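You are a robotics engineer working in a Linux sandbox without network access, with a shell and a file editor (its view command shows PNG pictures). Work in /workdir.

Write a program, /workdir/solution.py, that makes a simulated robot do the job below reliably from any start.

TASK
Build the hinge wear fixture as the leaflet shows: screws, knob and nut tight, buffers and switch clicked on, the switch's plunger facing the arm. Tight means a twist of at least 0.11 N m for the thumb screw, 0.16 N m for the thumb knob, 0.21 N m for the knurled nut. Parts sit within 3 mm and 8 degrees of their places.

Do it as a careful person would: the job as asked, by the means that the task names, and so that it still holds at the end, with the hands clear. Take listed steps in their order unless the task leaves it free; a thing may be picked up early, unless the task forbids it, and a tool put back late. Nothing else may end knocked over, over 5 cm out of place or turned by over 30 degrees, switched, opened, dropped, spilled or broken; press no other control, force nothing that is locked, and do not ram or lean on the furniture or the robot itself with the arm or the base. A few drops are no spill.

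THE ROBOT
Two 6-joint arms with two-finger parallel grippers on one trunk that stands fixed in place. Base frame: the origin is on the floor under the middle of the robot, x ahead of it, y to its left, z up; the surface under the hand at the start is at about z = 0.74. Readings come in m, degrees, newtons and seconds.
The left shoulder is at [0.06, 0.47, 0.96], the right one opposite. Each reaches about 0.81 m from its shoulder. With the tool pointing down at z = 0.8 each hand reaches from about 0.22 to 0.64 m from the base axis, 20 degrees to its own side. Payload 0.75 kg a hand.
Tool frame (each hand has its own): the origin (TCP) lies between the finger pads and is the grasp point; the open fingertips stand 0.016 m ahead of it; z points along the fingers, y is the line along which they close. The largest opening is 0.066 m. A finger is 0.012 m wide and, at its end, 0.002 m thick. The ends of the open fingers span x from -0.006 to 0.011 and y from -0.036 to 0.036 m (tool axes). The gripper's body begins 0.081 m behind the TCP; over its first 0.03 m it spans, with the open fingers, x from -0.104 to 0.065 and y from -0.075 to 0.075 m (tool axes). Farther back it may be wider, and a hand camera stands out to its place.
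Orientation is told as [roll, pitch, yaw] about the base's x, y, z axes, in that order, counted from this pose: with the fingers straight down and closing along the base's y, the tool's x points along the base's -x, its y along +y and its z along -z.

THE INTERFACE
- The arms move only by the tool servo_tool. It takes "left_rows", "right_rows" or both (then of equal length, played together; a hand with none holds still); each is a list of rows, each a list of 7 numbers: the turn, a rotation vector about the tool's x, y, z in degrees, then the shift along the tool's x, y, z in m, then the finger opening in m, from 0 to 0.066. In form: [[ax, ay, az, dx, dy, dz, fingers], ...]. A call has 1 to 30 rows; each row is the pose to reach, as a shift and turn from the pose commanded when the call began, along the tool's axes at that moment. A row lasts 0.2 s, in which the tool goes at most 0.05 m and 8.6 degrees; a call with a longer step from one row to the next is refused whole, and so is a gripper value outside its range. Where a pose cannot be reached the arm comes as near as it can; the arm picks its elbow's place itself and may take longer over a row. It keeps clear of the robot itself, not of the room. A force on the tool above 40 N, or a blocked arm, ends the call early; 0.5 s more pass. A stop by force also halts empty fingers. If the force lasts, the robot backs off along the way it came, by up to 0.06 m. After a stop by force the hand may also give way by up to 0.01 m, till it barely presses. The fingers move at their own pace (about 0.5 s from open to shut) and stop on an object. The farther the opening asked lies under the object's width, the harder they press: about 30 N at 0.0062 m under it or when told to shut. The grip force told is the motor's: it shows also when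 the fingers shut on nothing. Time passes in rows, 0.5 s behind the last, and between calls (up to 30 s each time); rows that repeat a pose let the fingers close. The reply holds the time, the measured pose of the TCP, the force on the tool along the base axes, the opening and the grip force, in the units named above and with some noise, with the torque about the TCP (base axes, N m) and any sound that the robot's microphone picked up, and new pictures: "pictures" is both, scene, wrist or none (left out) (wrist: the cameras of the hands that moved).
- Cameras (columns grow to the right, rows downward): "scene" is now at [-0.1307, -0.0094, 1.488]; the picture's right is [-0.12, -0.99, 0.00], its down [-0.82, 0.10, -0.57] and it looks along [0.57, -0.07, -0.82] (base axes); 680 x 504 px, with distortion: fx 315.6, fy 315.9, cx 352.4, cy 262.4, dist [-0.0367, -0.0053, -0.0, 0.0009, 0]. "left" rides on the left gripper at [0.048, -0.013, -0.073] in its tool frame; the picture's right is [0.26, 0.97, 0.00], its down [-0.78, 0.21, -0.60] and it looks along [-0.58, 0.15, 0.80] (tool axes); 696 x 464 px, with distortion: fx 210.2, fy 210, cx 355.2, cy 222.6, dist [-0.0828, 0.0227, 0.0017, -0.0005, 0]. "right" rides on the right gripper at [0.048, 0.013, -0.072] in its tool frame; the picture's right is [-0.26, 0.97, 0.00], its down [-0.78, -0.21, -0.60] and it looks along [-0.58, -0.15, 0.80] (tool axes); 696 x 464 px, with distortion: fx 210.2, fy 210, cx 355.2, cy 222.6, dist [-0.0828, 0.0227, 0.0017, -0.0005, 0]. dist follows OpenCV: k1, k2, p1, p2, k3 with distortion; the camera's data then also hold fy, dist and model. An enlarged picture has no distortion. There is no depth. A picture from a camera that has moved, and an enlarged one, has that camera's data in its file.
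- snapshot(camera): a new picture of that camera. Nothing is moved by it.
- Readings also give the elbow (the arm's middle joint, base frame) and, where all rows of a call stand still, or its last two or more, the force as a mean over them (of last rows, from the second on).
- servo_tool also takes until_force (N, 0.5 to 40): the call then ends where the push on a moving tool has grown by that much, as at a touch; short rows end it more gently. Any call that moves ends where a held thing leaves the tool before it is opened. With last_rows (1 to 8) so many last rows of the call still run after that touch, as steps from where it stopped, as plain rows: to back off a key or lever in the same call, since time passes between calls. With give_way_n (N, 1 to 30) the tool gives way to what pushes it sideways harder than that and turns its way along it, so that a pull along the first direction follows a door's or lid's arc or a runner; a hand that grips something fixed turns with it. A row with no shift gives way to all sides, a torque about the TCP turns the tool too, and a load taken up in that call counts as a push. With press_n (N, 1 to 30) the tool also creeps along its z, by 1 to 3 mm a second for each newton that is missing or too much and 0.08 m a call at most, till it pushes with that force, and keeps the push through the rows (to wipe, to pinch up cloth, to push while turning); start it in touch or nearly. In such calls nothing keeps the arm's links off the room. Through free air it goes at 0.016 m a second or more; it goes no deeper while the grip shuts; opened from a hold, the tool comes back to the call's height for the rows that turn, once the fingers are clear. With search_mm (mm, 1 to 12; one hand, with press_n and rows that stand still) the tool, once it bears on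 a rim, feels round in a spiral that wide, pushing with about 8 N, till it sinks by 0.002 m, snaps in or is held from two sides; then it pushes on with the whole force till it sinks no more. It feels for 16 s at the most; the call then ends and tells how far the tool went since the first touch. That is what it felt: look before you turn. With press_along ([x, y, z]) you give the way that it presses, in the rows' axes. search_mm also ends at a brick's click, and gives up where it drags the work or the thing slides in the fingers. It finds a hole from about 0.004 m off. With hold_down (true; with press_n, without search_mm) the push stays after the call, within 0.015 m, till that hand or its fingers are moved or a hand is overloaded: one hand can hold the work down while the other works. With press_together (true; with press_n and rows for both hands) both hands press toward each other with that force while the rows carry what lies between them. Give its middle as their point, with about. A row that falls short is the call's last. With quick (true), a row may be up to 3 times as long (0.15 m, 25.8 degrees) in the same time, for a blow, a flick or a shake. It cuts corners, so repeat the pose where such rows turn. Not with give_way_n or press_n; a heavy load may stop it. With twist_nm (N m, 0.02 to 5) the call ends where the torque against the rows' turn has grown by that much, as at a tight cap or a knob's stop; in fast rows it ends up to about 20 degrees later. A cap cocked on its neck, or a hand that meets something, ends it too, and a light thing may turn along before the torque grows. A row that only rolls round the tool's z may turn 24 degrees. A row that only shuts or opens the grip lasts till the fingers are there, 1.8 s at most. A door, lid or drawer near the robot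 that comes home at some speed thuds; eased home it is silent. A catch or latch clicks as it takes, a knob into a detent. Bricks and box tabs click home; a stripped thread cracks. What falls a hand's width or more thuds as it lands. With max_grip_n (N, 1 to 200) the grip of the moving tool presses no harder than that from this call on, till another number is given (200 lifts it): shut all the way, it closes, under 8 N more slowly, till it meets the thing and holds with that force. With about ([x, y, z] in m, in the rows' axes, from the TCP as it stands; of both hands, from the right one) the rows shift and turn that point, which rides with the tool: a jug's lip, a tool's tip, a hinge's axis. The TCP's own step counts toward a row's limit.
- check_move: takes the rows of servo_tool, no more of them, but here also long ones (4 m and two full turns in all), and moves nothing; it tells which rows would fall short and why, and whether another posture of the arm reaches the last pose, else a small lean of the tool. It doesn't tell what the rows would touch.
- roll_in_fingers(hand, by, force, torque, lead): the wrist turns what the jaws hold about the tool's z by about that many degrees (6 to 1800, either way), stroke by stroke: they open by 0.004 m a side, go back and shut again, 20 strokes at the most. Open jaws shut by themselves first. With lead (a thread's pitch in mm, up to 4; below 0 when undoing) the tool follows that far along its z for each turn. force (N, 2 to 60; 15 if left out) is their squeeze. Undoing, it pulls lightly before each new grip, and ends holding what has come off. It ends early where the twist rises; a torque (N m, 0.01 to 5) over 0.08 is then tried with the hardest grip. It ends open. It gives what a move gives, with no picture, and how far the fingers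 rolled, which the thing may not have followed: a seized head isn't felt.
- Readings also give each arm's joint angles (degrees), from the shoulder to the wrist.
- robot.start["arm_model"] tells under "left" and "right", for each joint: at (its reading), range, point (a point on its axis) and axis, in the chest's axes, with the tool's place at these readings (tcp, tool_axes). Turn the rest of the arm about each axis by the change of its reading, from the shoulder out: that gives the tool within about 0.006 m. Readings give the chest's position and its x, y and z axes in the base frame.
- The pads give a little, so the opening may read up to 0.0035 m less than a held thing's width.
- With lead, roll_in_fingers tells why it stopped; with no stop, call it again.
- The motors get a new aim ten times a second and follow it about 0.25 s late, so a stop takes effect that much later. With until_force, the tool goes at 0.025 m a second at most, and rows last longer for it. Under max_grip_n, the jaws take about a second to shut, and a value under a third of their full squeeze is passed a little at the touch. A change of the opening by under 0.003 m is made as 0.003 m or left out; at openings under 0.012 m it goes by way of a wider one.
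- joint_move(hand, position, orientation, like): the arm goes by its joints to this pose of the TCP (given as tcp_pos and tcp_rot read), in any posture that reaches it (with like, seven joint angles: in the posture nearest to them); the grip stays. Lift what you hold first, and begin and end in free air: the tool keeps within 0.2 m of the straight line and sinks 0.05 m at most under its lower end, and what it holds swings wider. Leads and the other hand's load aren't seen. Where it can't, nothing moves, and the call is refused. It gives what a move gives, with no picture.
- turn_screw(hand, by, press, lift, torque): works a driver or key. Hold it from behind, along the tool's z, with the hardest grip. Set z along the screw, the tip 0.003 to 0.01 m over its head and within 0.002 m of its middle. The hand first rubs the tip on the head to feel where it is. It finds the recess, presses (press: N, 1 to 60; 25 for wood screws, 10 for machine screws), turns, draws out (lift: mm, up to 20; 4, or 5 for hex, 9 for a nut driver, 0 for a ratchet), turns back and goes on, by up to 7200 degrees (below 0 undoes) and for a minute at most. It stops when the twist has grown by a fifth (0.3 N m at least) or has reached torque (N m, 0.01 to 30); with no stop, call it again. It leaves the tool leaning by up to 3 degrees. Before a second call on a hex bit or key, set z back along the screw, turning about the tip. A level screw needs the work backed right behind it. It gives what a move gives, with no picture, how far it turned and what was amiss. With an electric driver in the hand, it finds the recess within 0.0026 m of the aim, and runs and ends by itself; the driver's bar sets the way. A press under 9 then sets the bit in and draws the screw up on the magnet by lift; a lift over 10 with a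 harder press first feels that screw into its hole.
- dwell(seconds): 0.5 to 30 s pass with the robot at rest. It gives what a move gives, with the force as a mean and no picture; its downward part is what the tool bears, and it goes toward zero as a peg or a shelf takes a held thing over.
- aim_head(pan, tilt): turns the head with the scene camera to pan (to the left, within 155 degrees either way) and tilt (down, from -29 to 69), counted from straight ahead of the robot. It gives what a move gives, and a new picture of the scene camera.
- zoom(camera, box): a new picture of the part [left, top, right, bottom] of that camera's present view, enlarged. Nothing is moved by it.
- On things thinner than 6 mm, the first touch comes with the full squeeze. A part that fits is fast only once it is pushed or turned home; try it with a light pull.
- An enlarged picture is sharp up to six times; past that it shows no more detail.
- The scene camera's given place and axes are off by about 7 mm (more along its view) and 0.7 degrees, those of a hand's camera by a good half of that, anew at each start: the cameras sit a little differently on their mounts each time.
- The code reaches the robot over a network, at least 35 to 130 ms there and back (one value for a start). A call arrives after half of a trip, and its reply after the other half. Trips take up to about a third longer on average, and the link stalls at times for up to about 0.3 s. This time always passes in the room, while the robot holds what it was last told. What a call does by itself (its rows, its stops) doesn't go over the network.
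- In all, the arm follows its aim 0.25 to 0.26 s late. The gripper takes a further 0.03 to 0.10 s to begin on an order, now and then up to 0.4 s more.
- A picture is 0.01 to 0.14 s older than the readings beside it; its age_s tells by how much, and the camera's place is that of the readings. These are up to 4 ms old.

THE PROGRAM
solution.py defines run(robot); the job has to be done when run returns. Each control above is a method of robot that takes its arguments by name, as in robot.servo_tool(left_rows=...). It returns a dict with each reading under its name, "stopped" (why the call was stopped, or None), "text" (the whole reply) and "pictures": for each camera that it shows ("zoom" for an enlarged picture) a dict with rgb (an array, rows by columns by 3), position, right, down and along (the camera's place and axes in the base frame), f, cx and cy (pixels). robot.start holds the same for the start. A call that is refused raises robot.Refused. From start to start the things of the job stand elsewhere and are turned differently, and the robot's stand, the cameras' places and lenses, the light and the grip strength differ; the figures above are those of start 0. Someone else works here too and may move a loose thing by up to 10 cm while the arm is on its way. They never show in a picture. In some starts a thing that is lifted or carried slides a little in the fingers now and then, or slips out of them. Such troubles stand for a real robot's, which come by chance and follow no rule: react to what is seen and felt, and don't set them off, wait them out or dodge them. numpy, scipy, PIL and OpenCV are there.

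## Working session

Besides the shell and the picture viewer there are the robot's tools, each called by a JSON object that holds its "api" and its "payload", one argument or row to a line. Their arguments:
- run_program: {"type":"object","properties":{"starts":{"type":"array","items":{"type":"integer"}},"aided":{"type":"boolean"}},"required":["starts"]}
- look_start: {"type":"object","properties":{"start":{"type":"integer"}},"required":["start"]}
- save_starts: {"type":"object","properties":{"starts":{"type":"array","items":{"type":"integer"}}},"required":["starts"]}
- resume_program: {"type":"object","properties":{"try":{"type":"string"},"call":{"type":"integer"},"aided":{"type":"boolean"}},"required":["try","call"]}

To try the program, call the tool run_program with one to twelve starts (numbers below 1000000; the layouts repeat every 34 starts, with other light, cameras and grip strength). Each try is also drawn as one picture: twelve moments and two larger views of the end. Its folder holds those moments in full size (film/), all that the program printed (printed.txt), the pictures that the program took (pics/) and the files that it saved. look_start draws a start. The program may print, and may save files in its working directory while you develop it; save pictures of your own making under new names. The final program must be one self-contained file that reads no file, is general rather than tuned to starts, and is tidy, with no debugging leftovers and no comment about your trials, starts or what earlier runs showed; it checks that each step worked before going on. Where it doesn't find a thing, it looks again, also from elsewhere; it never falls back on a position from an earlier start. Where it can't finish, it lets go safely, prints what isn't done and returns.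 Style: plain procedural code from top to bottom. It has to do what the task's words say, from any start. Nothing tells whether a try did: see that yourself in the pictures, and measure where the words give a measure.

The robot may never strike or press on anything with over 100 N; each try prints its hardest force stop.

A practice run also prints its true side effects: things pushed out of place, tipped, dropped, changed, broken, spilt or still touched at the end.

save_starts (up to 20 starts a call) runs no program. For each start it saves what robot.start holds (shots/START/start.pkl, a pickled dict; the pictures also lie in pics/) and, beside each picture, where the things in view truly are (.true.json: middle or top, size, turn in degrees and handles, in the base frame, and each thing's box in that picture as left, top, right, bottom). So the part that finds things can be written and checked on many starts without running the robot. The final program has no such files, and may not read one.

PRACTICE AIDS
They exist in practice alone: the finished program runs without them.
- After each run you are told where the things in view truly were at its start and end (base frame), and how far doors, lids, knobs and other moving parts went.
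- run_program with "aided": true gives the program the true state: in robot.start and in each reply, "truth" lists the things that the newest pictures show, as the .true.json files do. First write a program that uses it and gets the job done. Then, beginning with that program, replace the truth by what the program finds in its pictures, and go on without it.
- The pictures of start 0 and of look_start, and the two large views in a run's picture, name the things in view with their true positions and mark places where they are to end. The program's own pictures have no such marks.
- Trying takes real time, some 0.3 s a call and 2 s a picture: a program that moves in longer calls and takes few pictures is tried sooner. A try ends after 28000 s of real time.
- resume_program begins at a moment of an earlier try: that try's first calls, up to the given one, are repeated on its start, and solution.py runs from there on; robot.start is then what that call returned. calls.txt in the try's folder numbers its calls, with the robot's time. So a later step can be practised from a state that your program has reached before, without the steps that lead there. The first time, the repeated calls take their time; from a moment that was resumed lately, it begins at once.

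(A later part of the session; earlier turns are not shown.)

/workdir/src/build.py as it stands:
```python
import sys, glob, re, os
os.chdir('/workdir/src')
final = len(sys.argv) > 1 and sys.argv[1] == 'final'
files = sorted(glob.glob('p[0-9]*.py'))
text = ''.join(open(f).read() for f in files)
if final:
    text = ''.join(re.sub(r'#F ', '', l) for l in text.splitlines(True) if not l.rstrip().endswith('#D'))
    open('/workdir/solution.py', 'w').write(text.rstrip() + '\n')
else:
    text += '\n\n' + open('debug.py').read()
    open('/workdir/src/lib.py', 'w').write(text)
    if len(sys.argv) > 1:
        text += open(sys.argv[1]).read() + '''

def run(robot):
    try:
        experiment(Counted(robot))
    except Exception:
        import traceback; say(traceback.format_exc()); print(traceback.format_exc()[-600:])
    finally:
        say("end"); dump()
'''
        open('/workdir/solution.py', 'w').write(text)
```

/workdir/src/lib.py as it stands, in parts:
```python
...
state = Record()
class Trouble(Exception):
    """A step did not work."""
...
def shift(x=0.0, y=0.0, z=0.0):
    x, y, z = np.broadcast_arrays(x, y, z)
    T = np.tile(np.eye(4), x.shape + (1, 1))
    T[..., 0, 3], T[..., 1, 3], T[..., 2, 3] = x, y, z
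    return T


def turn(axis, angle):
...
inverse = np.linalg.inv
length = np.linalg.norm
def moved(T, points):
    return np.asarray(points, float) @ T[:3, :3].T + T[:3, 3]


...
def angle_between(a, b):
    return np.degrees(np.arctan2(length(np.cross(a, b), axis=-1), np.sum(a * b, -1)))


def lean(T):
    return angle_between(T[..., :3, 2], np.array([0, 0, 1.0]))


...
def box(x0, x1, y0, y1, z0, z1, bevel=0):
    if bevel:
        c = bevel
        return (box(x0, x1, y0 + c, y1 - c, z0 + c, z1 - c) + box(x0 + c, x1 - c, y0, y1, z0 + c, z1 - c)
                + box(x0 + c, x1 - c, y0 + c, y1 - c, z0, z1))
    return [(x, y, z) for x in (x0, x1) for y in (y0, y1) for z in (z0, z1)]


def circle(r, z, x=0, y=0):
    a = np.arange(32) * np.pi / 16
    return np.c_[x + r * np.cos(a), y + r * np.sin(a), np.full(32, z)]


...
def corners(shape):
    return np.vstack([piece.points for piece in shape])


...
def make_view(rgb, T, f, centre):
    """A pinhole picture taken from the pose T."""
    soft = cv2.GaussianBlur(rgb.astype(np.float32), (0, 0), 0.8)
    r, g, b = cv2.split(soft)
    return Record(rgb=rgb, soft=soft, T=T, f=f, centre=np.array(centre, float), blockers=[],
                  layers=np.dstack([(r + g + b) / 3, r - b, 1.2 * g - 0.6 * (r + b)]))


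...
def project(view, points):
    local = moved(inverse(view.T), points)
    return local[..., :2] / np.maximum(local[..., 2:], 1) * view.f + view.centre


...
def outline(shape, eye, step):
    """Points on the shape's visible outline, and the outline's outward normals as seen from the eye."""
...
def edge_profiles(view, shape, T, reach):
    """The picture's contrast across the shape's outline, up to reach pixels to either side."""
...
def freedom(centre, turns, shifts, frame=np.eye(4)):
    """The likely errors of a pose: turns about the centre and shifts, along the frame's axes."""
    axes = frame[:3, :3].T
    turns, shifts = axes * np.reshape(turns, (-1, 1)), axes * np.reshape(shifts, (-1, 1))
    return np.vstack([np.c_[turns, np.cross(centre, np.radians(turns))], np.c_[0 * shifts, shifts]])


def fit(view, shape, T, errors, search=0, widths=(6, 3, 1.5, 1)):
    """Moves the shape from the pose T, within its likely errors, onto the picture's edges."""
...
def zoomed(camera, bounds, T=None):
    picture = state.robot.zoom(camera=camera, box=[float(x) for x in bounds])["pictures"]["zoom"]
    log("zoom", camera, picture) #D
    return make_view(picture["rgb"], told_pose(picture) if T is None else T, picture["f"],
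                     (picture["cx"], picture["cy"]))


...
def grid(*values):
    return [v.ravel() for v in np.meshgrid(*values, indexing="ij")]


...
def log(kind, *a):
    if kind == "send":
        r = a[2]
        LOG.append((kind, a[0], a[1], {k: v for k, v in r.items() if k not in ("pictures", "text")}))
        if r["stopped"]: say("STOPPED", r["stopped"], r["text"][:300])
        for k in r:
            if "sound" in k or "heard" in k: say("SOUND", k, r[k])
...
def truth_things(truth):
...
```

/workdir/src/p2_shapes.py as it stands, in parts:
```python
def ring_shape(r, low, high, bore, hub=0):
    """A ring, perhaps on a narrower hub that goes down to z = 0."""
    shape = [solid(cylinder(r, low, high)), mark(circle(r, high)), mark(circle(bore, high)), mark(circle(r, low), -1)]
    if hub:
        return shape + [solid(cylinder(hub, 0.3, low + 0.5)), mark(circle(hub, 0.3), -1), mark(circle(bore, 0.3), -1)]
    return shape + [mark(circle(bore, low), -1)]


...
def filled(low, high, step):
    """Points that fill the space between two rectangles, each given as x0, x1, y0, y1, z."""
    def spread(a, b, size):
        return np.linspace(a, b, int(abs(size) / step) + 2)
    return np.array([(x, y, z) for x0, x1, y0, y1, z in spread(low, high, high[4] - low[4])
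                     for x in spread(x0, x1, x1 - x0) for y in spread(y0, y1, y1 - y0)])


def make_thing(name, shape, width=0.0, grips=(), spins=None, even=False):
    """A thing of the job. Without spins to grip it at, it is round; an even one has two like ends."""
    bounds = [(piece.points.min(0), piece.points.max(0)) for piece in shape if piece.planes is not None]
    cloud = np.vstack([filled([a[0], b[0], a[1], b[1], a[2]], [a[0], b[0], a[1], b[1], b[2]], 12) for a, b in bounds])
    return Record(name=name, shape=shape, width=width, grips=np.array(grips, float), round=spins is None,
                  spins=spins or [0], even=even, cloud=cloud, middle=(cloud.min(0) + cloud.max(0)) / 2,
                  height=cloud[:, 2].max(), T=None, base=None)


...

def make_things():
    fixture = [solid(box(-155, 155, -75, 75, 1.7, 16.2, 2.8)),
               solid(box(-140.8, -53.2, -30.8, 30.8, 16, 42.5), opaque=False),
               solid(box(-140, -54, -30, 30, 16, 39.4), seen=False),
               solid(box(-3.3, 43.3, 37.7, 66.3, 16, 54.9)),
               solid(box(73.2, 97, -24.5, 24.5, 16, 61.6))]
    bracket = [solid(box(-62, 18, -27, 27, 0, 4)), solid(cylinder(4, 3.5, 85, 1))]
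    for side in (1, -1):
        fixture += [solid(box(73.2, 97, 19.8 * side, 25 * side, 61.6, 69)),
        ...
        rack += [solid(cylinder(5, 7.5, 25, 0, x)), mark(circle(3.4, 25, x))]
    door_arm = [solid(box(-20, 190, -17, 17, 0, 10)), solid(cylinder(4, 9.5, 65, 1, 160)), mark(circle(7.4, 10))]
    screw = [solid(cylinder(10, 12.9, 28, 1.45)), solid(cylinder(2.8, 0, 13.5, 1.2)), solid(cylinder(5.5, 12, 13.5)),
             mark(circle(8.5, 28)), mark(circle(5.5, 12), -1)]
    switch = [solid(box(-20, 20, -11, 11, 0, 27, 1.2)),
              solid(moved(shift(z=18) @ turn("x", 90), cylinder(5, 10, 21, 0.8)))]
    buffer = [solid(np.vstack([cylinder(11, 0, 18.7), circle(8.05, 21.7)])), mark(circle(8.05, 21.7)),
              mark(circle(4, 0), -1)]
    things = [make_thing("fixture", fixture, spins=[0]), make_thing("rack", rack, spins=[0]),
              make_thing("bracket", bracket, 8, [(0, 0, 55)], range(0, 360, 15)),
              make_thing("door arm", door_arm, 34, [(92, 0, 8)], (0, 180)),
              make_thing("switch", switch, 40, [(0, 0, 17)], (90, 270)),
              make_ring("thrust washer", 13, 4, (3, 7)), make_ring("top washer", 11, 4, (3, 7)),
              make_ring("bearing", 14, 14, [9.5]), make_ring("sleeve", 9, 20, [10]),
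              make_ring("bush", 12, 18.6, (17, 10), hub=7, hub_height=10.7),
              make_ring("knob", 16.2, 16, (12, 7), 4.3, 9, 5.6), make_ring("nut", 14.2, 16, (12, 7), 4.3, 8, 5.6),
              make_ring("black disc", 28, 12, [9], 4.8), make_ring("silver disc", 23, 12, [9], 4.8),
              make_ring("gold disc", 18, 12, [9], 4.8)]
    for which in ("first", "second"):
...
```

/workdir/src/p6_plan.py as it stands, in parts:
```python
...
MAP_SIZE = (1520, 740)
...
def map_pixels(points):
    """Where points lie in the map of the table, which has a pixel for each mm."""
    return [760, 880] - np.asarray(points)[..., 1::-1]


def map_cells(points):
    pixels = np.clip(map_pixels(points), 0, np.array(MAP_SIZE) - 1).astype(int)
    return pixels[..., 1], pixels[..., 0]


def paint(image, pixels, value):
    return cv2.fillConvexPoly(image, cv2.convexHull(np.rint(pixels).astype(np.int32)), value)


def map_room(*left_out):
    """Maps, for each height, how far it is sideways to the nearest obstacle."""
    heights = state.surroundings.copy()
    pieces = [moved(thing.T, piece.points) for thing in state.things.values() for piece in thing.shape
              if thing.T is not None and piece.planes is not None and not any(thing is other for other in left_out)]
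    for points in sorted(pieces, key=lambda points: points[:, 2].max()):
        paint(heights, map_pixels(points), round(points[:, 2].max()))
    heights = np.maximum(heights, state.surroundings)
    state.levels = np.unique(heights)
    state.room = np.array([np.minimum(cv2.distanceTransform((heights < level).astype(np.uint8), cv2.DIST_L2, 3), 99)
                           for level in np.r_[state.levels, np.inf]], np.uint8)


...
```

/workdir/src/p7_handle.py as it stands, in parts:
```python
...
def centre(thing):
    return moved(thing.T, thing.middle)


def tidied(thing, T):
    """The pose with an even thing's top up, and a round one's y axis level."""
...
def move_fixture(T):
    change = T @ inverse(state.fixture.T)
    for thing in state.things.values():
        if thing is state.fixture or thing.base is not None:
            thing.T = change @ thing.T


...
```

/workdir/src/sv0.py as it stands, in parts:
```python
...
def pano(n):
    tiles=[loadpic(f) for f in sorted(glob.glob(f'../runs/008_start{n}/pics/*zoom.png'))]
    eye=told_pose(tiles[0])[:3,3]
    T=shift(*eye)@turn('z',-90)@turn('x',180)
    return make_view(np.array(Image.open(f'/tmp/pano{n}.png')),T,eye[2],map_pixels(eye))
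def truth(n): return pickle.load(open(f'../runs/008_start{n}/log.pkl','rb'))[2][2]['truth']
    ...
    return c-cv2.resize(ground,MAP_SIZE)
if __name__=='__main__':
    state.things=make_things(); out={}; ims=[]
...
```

```bash
cd /workdir/src; python - <<'E'
import re
s=open('p2_shapes.py').read()
old=s[s.index('def make_thing(name'):s.index('def make_things')]
new='''def make_thing(name, colours, shape, width=0.0, grips=(), spins=None, even=False):
    """A thing of the job. The first colour is that of its first piece, the last one that of the others.

    It is gripped across the width, best at the first of the grips. Without spins to grip it at, it is round.
    An even thing has two like ends.
    """
    solids = [piece for piece in shape if piece.planes is not None]
    bounds = [(piece.points.min(0), piece.points.max(0)) for piece in solids]
    cloud = np.vstack([filled([a[0], b[0], a[1], b[1], a[2]], [a[0], b[0], a[1], b[1], b[2]], 12) for a, b in bounds])
    return Record(name=name, colours=colours.split(), shape=shape, solids=solids, width=width,
                  grips=np.array(grips, float), round=spins is None, spins=spins or [0], even=even, cloud=cloud,
                  middle=(cloud.min(0) + cloud.max(0)) / 2, height=cloud[:, 2].max(), T=None, base=None, guesses=[])


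def make_ring(name, colour, r, height, grips, bore=4.55, hub=0, hub_height=0):
    ring = make_thing(name, colour, ring_shape(r, hub_height + 0.3, height - 0.3, bore, hub), 2 * r,
                      [(0, 0, z) for z in grips], even=not hub)
    ring.height = height
    return ring


'''
s=s.replace(old,new)
old=s[s.index('    things = [make_thing("fixture"'):]
new='''    things = [make_thing("fixture", "navy grey", fixture, spins=[0]), make_thing("rack", "wood", rack, spins=[0]),
              make_thing("bracket", "brass grey", bracket, 8, [(0, 0, 55)], range(0, 360, 15)),
              make_thing("door arm", "grey", door_arm, 34, [(92, 0, 8)], (0, 180)),
              make_thing("switch", "green grey", switch, 40, [(0, 0, 17)], (90, 270)),
              make_ring("black disc", "black", 28, 12, [9], 4.8), make_ring("silver disc", "grey", 23, 12, [9], 4.8),
              make_ring("gold disc", "gold", 18, 12, [9], 4.8),
              make_ring("knob", "blue", 16.2, 16, (12, 7), 4.3, 9, 5.6),
              make_ring("nut", "black", 14.2, 16, (12, 7), 4.3, 8, 5.6),
              make_ring("bearing", "yellow", 14, 14, [9.5]), make_ring("sleeve", "red", 9, 20, [10])]
    for which in ("first", "second"):
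        things += [make_thing(which + " screw", "purple grey", screw, 19, [(0, 0, 22)]),
                   make_thing(which + " buffer", "orange", buffer, 22, [(0, 0, 11)])]
    things += [make_ring("thrust washer", "copper", 13, 4, (3, 7)), make_ring("top washer", "grey", 11, 4, (3, 7)),
               make_ring("bush", "grey", 12, 18.6, (17, 10), hub=7, hub_height=10.7)]
    return {thing.name: thing for thing in things}
'''
s=s.replace(old,new)
open('p2_shapes.py','w').write(s)
E
cat > p7_survey.py <<'E'


# --------------------------------------------------------------------------------------- survey

# Colours against that of the table, as logarithms: brightness, red over green, blue over both.
COLOURS = {"table": (0, 0, 0), "shade": (-0.45, 0.01, -0.02), "grey": (0, -0.06, 0.17), "black": (-1, -0.07, 0.18),
           "navy": (-0.4, -0.28, 0.56), "blue": (-0.4, -0.48, 0.9), "green": (-0.6, -0.6, 0.03),
           "brass": (-0.1, 0.05, -0.34), "yellow": (-0.3, 0.11, -0.92), "gold": (-0.25, 0.17, -0.59),
           "wood": (-0.45, 0.22, -0.31), "copper": (-0.6, 0.44, -0.53), "orange": (-0.55, 0.52, -0.85),
           "red": (-0.8, 0.95, -0.47), "purple": (-0.45, 0.42, 0.6)}
COLOUR_NUMBERS = {name: number for number, name in enumerate(COLOURS)}
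TAKEN = -1
LEAFLET_HEIGHT = 280


def top_view(lens, camera):
    """Enlarged pictures of the table, joined to one as from straight above with a pixel for each mm."""
    eye, size = lens.T[:3, 3], np.array(lens.rgb.shape[1::-1])
    above = Record(T=shift(*eye) @ turn("z", -90) @ turn("x", 180), f=eye[2], centre=map_pixels(eye))
    pixels = project(lens, box(150, 880, -760, 760, 0, 0))
    low, high = np.maximum(pixels.min(0), 0), np.minimum(pixels.max(0), size)
    tile = (high - low) / [4, 2] + 8
    total, weights = 0, 1e-6
    for corner in np.transpose(grid(np.linspace(low[0], high[0] - tile[0], 4), (low[1], high[1] - tile[1]))):
        view = zoomed(camera, np.r_[corner, corner + tile], lens.T)
        rays = np.array([[1, 0, -view.centre[0]], [0, 1, -view.centre[1]], [0, 0, view.f]])
        H = [[above.f, 0, above.centre[0]], [0, above.f, above.centre[1]], [0, 0, 1]] \
            @ (inverse(above.T) @ view.T)[:3, :3] @ rays
        rows, columns = (np.minimum(np.arange(n), np.arange(n)[::-1]) for n in view.rgb.shape[:2])
        weight = cv2.warpPerspective(np.minimum.outer(rows, columns).astype(np.float32), H, MAP_SIZE)[..., None]
        total = total + weight * cv2.warpPerspective(view.rgb, H, MAP_SIZE, flags=cv2.INTER_CUBIC)
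        weights = weights + weight
    return make_view((total / weights).astype(np.uint8), above.T, above.f, above.centre)


def colour_numbers(view):
    """The nearest known colour for each pixel of a top view; off the table, the pixels count as taken."""
    colours = np.log(view.soft + 8) @ np.array([[1 / 3, 1, -0.5], [1 / 3, -1, -0.5], [1 / 3, 0, 1]], np.float32)
    small, lit = colours[::4, ::4], view.layers[::4, ::4, 0] > 60
    table = np.median(small[40:130, 40:340][lit[40:130, 40:340]], axis=0)
    for tolerance in (2.5, 1.5, 1):
        bare = length((small - table) / [0.14, 0.025, 0.04], axis=2)[..., None] < tolerance
        sums = sum(cv2.GaussianBlur(np.dstack([small * bare, bare]), (0, 0), s) * k for s, k in ((8, 1), (40, 0.05)))
        table = sums[..., :3] / (sums[..., 3:] + 1e-9)
    colours = (colours - cv2.resize(table, MAP_SIZE)) * np.float32([0.25, 1.4, 1])
    known = np.float32(list(COLOURS.values())) * np.float32([0.25, 1.4, 1])
    numbers = (2 * colours @ known.T - (known ** 2).sum(1)).argmax(2).astype(np.int8)
    bare = max(patches(length(colours, axis=2) < 0.06, 15), key=cv2.contourArea)
    numbers[paint(np.zeros(numbers.shape, np.uint8), bare, 1) == 0] = TAKEN
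    return numbers


def patches(mask, width):
    """The outlines of the mask's areas that are wider than the width, holes counted in."""
    def outlines(image):
        return cv2.findContours(image, cv2.RETR_EXTERNAL, cv2.CHAIN_APPROX_SIMPLE)[0]

    whole = cv2.drawContours(np.zeros(mask.shape, np.uint8), outlines(mask.astype(np.uint8)), -1, 1, cv2.FILLED)
    kernel = cv2.getStructuringElement(cv2.MORPH_ELLIPSE, (width, width))
    return [points[:, 0] for points in outlines(cv2.morphologyEx(whole, cv2.MORPH_OPEN, kernel))]


def sketch(view, thing, T):
    """The thing's silhouette, with 1 for its main colour and 2 for the other, and where that begins in the view."""
    pieces = sorted(thing.solids, key=lambda piece: moved(T, piece.middle)[2])
    pixels = [project(view, moved(T, piece.points)) for piece in pieces]
    low = np.floor(np.vstack(pixels).min(0)).astype(int) - 5
    image = np.zeros((np.ceil(np.vstack(pixels).max(0)).astype(int) + 6 - low)[::-1], np.uint8)
    for piece, points in zip(pieces, pixels):
        paint(image, points - low, 1 if piece is thing.solids[0] else len(thing.colours))
    return image, low


def window(low, shape):
    return np.ix_(*(np.clip(np.arange(a, a + n), 0, most - 1) for a, n, most in zip(low[::-1], shape, MAP_SIZE[::-1])))


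def likeness(view, thing, T, reach):
    """How well the colours of a top view match the thing near the pose, and the pose that matches best."""
    image, low = sketch(view, thing, T)
    numbers = view.numbers[window(low - reach, np.add(image.shape, 2 * reach))]
    main, other = (np.float32(numbers == COLOUR_NUMBERS[thing.colours[k]]) for k in (0, -1))
    free, rim = np.float32(numbers != TAKEN), cv2.dilate(image, np.ones((9, 9))) * (image == 0) > 0
    scores = sum(cv2.matchTemplate(seen, np.float32(where), cv2.TM_CCORR)
                 for seen, where in ((2 * main - free, image == 1), (other - free / 3, image == 2), (-main, rim)))
    row, column = np.unravel_index(scores.argmax(), scores.shape)
    scale = 1 - moved(T, thing.middle)[2] / view.f
    return scores.max() / np.count_nonzero(image), shift((reach - row) * scale, (reach - column) * scale) @ T


def take_out(view, thing):
    """Marks the pixels that the thing accounts for."""
    image, low = sketch(view, thing, thing.T)
    area = window(low, image.shape)
    numbers = view.numbers[area]
    for k, colour in enumerate(thing.colours):
        near = cv2.dilate(np.uint8(image == k + 1), np.ones((5, 5))) > 0
        numbers[near & ((numbers == COLOUR_NUMBERS[colour]) | (k > 0) | (thing.width > 0))] = TAKEN
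    view.numbers[area] = numbers


def rested(view, thing, T):
    """The pose, moved along the line of sight till the thing rests on what is under it."""
    eye, points = view.T[:3, 3], np.vstack([corners(thing.solids), thing.solids[0].middle * [1, 1, 0.99]])
    for _ in range(2):
        at, ray = moved(T, points), eye - moved(T, thing.middle)
        T = shift(*ray / ray[2] * (view.ground[map_cells(at)] - at[:, 2]).max()) @ T
    return T


def attitudes(thing):
    """The ways in which the thing may lie, and how unlikely each is."""
    if not thing.round:
        rolls = (0, 90, 180, 270) if thing.name == "switch" else (0,)
        yaws, rolls = grid(range(0, 360, 10 if thing.name == "switch" else 4), rolls)
        return turn("z", yaws) @ turn("x", rolls), 0.1 * (rolls > 0)
    yaws, tilts = grid(range(0, 360, 15), range(0, 91 if thing.even else 181, 15))
    keep = (yaws == 0) | (tilts % 180 > 0)
    return turn("z", yaws[keep]) @ turn("y", tilts[keep]), 0.06 * (tilts[keep] % 90 > 0) + 0.02 * (tilts[keep] > 0)


def find(view, thing):
    """Looks for the thing all over a top view; gives its likely poses, the best one first."""
    main = np.float32(view.numbers == COLOUR_NUMBERS[thing.colours[0]])
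    size = np.sqrt(np.prod(np.sort(np.ptp(thing.solids[0].points, axis=0))[1:]))
    density = cv2.blur(cv2.blur(main, (int(size * 0.7),) * 2), (int(size * 0.5),) * 2)
    turns, doubts = attitudes(thing)
    found = []
    for _ in range(4):
        row, column = np.unravel_index(density.argmax(), density.shape)
        if density[row, column] < 0.15:
            break
        cv2.circle(density, (int(column), int(row)), int(size), 0, cv2.FILLED)
        starts = shift(880 - row, 760 - column) @ turns @ shift(*-thing.solids[0].middle)
        matches = [likeness(view, thing, rested(view, thing, T), int(0.35 * size + 6) + 60 * (thing.name == "door arm"))
                   for T in starts]
        scores = np.array([score for score, _ in matches]) - doubts
        for _ in range(6):
            k = scores.argmax()
            if scores[k] < 0.1:
                break
            T = rested(view, thing, matches[k][1])
            tip = 5 if doubts[k] > 0.05 else 0.1
            edges = fit(view, thing.shape, T, freedom(moved(T, thing.middle), (tip, tip, 4), (2, 2, 0.5)), 0, (4, 2, 1.5, 1))
            found.append((likeness(view, thing, edges.T, 1)[0] - doubts[k] + edges.support / 2, edges.T))
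            scores[differences(thing, turns, turns[k]) < 25] = 0
    found.sort(key=lambda entry: -entry[0])
    state.scores = [round(score, 2) for score, _ in found] #D
    return [T for score, T in found if score > max(0.6, found[0][0] - 0.25)]


def differences(thing, poses, T):
    """By how many degrees the thing lies otherwise in the poses than in T."""
    return np.max([angle_between(poses[..., :3, k], T[:3, k]) for k in ((2,) if thing.round else (0, 2))], axis=0)


def note_surroundings(view):
    """Notes the table's edges, and the leaflet and whatever else stands at the back as tall obstacles."""
    state.surroundings = np.zeros(MAP_SIZE[::-1], np.float32)
    for points in patches(np.pad(view.numbers > COLOUR_NUMBERS["shade"], ((1, 0), (0, 0)), constant_values=True), 61):
        if points[:, 1].min() < 5:
            paint(state.surroundings, points, LEAFLET_HEIGHT)
    state.surroundings = cv2.dilate(state.surroundings, np.ones((11, 11)))


def read_table(view, first):
    """Finds all loose things in a top view that have no known place."""
    view.numbers, view.ground = colour_numbers(view), np.zeros(MAP_SIZE[::-1], np.float32)
    if first:
        state.spare = cv2.distanceTransform(np.uint8(view.numbers != TAKEN), cv2.DIST_L2, 3)
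    for thing in sorted(state.things.values(), key=lambda thing: thing.base is None and thing is not state.fixture):
        if thing is state.fixture and first:
            poses = find(view, thing)
            if not poses:
                raise Trouble("the fixture is not to be seen")
            thing.T = poses[0] if thing.T is None else thing.T
            move_fixture(tidied(thing, poses[0]))
        elif thing.T is None:
            thing.guesses = [tidied(thing, T) for T in find(view, thing)]
            if not thing.guesses:
                continue
            thing.T = thing.guesses[0]
        state.report.append((thing.name, state.scores)) #D
        take_out(view, thing)
        view.blockers.append((thing.shape, thing.T, 1.0))
        if not thing.width:
            view.ground = np.maximum(view.ground, cv2.erode(height_map([thing]), np.ones((5, 5))))
        if thing is state.fixture:
            if first:
                note_surroundings(view)
            view.numbers[state.surroundings > 0] = TAKEN
E
git mv 2>/dev/null; mv p7_handle.py p8_handle.py
python - <<'E'
s=open('/workdir/src/p6_plan.py').read()
old=s[s.index('def map_room'):s.index('    state.levels = np.unique')]
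new='''def height_map(things):
    heights = np.zeros(MAP_SIZE[::-1], np.float32)
    for points in sorted((moved(thing.T, piece.points) for thing in things for piece in thing.solids),
                         key=lambda points: points[:, 2].max()):
        paint(heights, map_pixels(points), round(points[:, 2].max()))
    return heights


def placed(*left_out):
    """The things whose places are known."""
    return [thing for thing in state.things.values()
            if thing.T is not None and not any(thing is other for other in left_out)]


def map_room(*left_out):
    """Maps, for each height, how far it is sideways to the nearest obstacle."""
    heights = np.maximum(height_map(placed(*left_out)), state.surroundings)
'''
open('/workdir/src/p6_plan.py','w').write(s.replace(old,new))
E
cat > sv1.py <<'E'
from sv0 import *
def sketchim(v):
    im=v.rgb.copy()
    for t in placed():
        try:
            e=edge_profiles(v,t.shape,t.T,2)
        except Exception: e=None
        vv=make_view(v.rgb[:8,:8],v.T,v.f,v.centre); M=inverse(v.T)@t.T
        for u in project(v,moved(t.T,outline(t.shape,inverse(M)[:3,3],3/v.f)[0])): cv2.circle(im,tuple(int(a) for a in u*16),10,(255,0,0) if t.name!='sleeve' else (0,255,255),-1,cv2.LINE_AA,4)
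    im[cv2.morphologyEx(np.uint8(state.surroundings>0),cv2.MORPH_GRADIENT,np.ones((3,3)))>0]=(255,0,255)
    im[(state.spare>0)&(state.spare<3)]=(0,255,255)
    return im
if __name__=='__main__':
  for n in [int(a) for a in sys.argv[1:]] or N:
    state.things=make_things(); state.fixture=state.things['fixture']; state.report=[]
    v=pano(n); t0=time.time(); read_table(v,True); tt=truth_things(truth(n)); R=dict(state.report)
    Image.fromarray(sketchim(v)).save(f'/tmp/sv{n}.png')
    off=np.median([centre(state.things[k])-moved(T,state.things[k].middle) for k,T in tt.items() if state.things[k].T is not None],0)
    print(n,'time',round(time.time()-t0),'offset',off,'missing',[t.name for t in state.things.values() if t.T is None])
    for k,t in state.things.items():
        if t.T is None: continue
        Ts=[T for kk,T in tt.items() if kk.split()[-1]==k.split()[-1]=='screw' or kk==k]
        if not Ts:
            if R[k][0]<1 or lean(t.T)>1: print('    ',k,centre(t),lean(t.T).round(),R[k][:3])
            continue
        T=min(Ts,key=lambda T:length(moved(T,t.middle)-centre(t))); d=centre(t)-moved(T,t.middle)-off
        tl=lean(T); tl=min(tl,180-tl) if t.even else tl
        if length(d[:2])>7 or abs(d[2])>2.5 or abs(lean(t.T)-tl)>5 or R[k][0]<0.95 or (not t.round and differences(t,t.T,T)>4): print('    ',k,d,'lean',lean(t.T).round(),tl.round(),R[k][:3],[round(float(lean(g))) for g in t.guesses])
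E
python build.py; python sv1.py 0 17
```

```text
0 time 17 offset [13.08  4.   -0.03] missing ['bush']
     fixture [ 2.08  1.32 -2.57] lean 0.0 0.0 [np.float64(1.24), np.float64(0.53), np.float64(0.32)] []
     silver disc [-2.57  7.1   5.47] lean 18.0 0.0 [np.float64(1.0), np.float64(0.92), np.float64(0.81)] [18, 70, 22, 75]
     gold disc [-10.18  11.7   12.01] lean 90.0 0.0 [np.float64(0.85), np.float64(0.83), np.float64(0.79)] [90, 26, 90, 90, 90, 28]
     knob [ 2.22 -2.11  8.31] lean 90.0 0.0 [np.float64(1.06), np.float64(1.01), np.float64(0.98)] [90, 90, 90, 29, 152, 90]
     nut [0.82 0.   6.29] lean 90.0 0.0 [np.float64(1.08), np.float64(0.99), np.float64(0.95)] [90, 90, 148, 90, 90, 90]
     bearing [-5.16 -2.83  7.07] lean 90.0 0.0 [np.float64(1.07), np.float64(1.06), np.float64(1.05)] [90, 90, 90, 90, 90, 90]
     sleeve [ 0.   -3.35  2.96] lean 22.0 0.0 [np.float64(0.97), np.float64(0.97), np.float64(0.95)] [22, 22, 67, 68, 0, 0, 44, 44, 90, 90, 90, 63]
     first screw [-4.48 -4.22  2.11] lean 41.0 90.0 [np.float64(1.09), np.float64(0.99), np.float64(0.98)] [41, 90, 0, 44, 90, 90, 62]
     first buffer [ 370.12 -221.33   13.45] 157.0 [np.float64(1.0), np.float64(0.95), np.float64(0.95)]
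     second screw [ 3.34  0.67 -0.12] lean 62.0 90.0 [np.float64(0.85), np.float64(0.8), np.float64(0.71)] [62, 104, 43, 62, 90]
     second buffer [ 343.7  -163.61   14.77] 21.0 [np.float64(0.95), np.float64(0.95), np.float64(0.9)]
     top washer [-49.27  -6.46 -16.25] lean 0.0 0.0 [np.float64(1.14), np.float64(1.1), np.float64(1.07)] [0, 61, 60, 38, 25, 90, 90, 73]
17 time 21 offset [12.39 -9.89  0.52] missing []
     silver disc [ 4.87 -0.18  4.94] lean 16.0 0.0 [np.float64(1.01), np.float64(0.94), np.float64(0.79)] [16, 65, 90, 90, 90]
     nut [ 0.23 -0.79  5.68] lean 90.0 0.0 [np.float64(0.96), np.float64(0.95), np.float64(0.93)] [90, 28, 90, 90, 76, 90]
     bearing [-7.05  0.64  7.84] lean 66.0 0.0 [np.float64(1.03), np.float64(1.01), np.float64(1.01)] [66, 67, 90, 53, 90, 90]
     sleeve [-2.82  3.66  2.68] lean 75.0 90.0 [np.float64(1.05), np.float64(1.01), np.float64(1.01)] [75, 90, 50, 90, 90, 29, 29, 59, 90, 90, 90]
     first buffer [ 340.63 -415.22   13.47] 157.0 [np.float64(1.08), np.float64(1.03), np.float64(1.02)]
     second screw [2.25 1.59 3.4 ] lean 104.0 90.0 [np.float64(0.83), np.float64(0.72), np.float64(0.7)] [104, 45, 44, 0]
     top washer [ 113.38 -393.43    6.86] lean 63.0 0.0 [np.float64(1.11), np.float64(1.1), np.float64(1.09)] [63, 61, 0, 79, 90, 33, 90, 33, 90]
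     bush [-332.39  234.61   15.24] lean 0.0 0.0 [np.float64(0.67), np.float64(0.59), np.float64(0.57)] [0]
```

```bash
cd /workdir/src; python - <<'E'
s=open('p7_survey.py').read()
old=s[s.index('        for _ in range(6):\n            k = scores'):s.index('def differences')]
new='''        if scores.max() < 0.2:
            continue
        scores += thing.round * (lean(turns) % 180 < 1)
        for _ in range(7 if thing.round else 3):
            k = scores.argmax()
            T, tip = rested(view, thing, matches[k][1]), 5 if doubts[k] > 0.1 else 0.1
            errors = freedom(moved(T, thing.middle), (tip, tip, 4), (2, 2, 0.5))
            edges = fit(view, thing.shape, T, errors, 0, (4, 2, 1.5, 1, 0.7, 0.5))
            found.append((likeness(view, thing, edges.T, 1)[0] - doubts[k] + edges.support, edges.T))
            found[-1] += (likeness(view, thing, edges.T, 1)[0], edges.support) #D
            scores[differences(thing, turns, turns[k]) < 25] = -1
    found.sort(key=lambda entry: -entry[0])
    state.scores = np.array([(f[0], f[2], f[3], lean(f[1])) for f in found]) #D
    found = [f[:2] for f in found] #D
    return [T for score, T in found if score > max(0.8, found[0][0] - 0.25)]


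'''
s=s.replace(old,new).replace("0.06 * (tilts[keep] % 90 > 0) + 0.02 * (tilts[keep] > 0)","0.1 * (tilts[keep] % 90 > 0) + 0.05 * (tilts[keep] > 0)")
open('p7_survey.py','w').write(s)
s=open('sv1.py').read()
s=s.replace("R[k][0]<1 ","R[k][0,0]<1.3 ").replace("R[k][0]<0.95","R[k][0,0]<1.2").replace("R[k][:3]","R[k][:3].round(2).tolist()").replace("abs(d[2])>2.5","abs(d[2])>3")
open('sv1.py','w').write(s)
E
python build.py; python sv1.py 0 & python sv1.py 17; wait
```

```text
0 time 21 offset [13.6   3.65 -0.45] missing ['bush']
     fixture [ 2.44  1.62 -3.16] lean 0.0 0.0 [[1.65, 0.77, 0.88, 0.16], [0.66, 0.32, 0.34, 0.06], [0.33, 0.22, 0.11, 0.01]] []
     silver disc [-2.34  7.21 -0.52] lean 0.0 0.0 [[1.34, 0.49, 0.85, 0.02], [1.0, 0.75, 0.4, 18.12], [0.99, 0.74, 0.4, 71.47]] [0]
     first screw [-13.94  -8.46   5.24] lean 0.0 90.0 [[1.26, 0.6, 0.66, 0.0], [1.23, 0.38, 0.9, 90.0], [1.23, 0.57, 0.66, 0.0]] [0, 90, 0, 90, 90, 90, 90, 43, 46]
     second screw [ 0.15 -0.99  1.36] lean 90.0 90.0 [[1.09, 0.51, 0.62, 90.0], [0.94, 0.5, 0.59, 60.91], [0.87, 0.28, 0.59, 0.0]] [90, 61, 0]
     top washer [-49.47  -5.87 -15.81] lean 0.0 0.0 [[1.4, 0.66, 0.74, 0.0], [1.32, 0.65, 0.82, 60.82], [1.27, 0.52, 0.91, 64.4]] [0, 61, 64, 62, 0, 38]
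17 time 26 offset [ 12.74 -10.34  -0.05] missing ['bush']
     top washer [ 114.05 -296.56    7.52] lean 60.0 0.0 [[1.45, 0.69, 0.91, 60.12], [1.3, 0.38, 0.92, 0.0], [1.26, 0.66, 0.59, 0.0]] [60, 0, 0]
```

```bash
cd /workdir/src; cat > t.py <<'E'
from sv0 import *
pal=np.array([(190,180,150),(120,110,90),(200,200,220),(0,0,0),(30,50,130),(0,80,255),(0,160,0),(170,160,40),(255,255,0),(220,160,0),(140,90,40),(255,150,150),(255,110,0),(255,0,0),(200,0,220),(255,255,255)],np.uint8)
o=[]
for n in (0,17):
    v=pano(n); N_=colour_numbers(v); sl=np.s_[330:600,250:620] if n==0 else np.s_[170:440,380:750]
    o.append(np.hstack([v.rgb[sl],pal[N_][sl]]))
Image.fromarray(cv2.resize(np.vstack(o),None,fx=2.6,fy=2.6,interpolation=cv2.INTER_NEAREST)).save('/tmp/m.png')
E
python t.py
```

```text
(no output)
```

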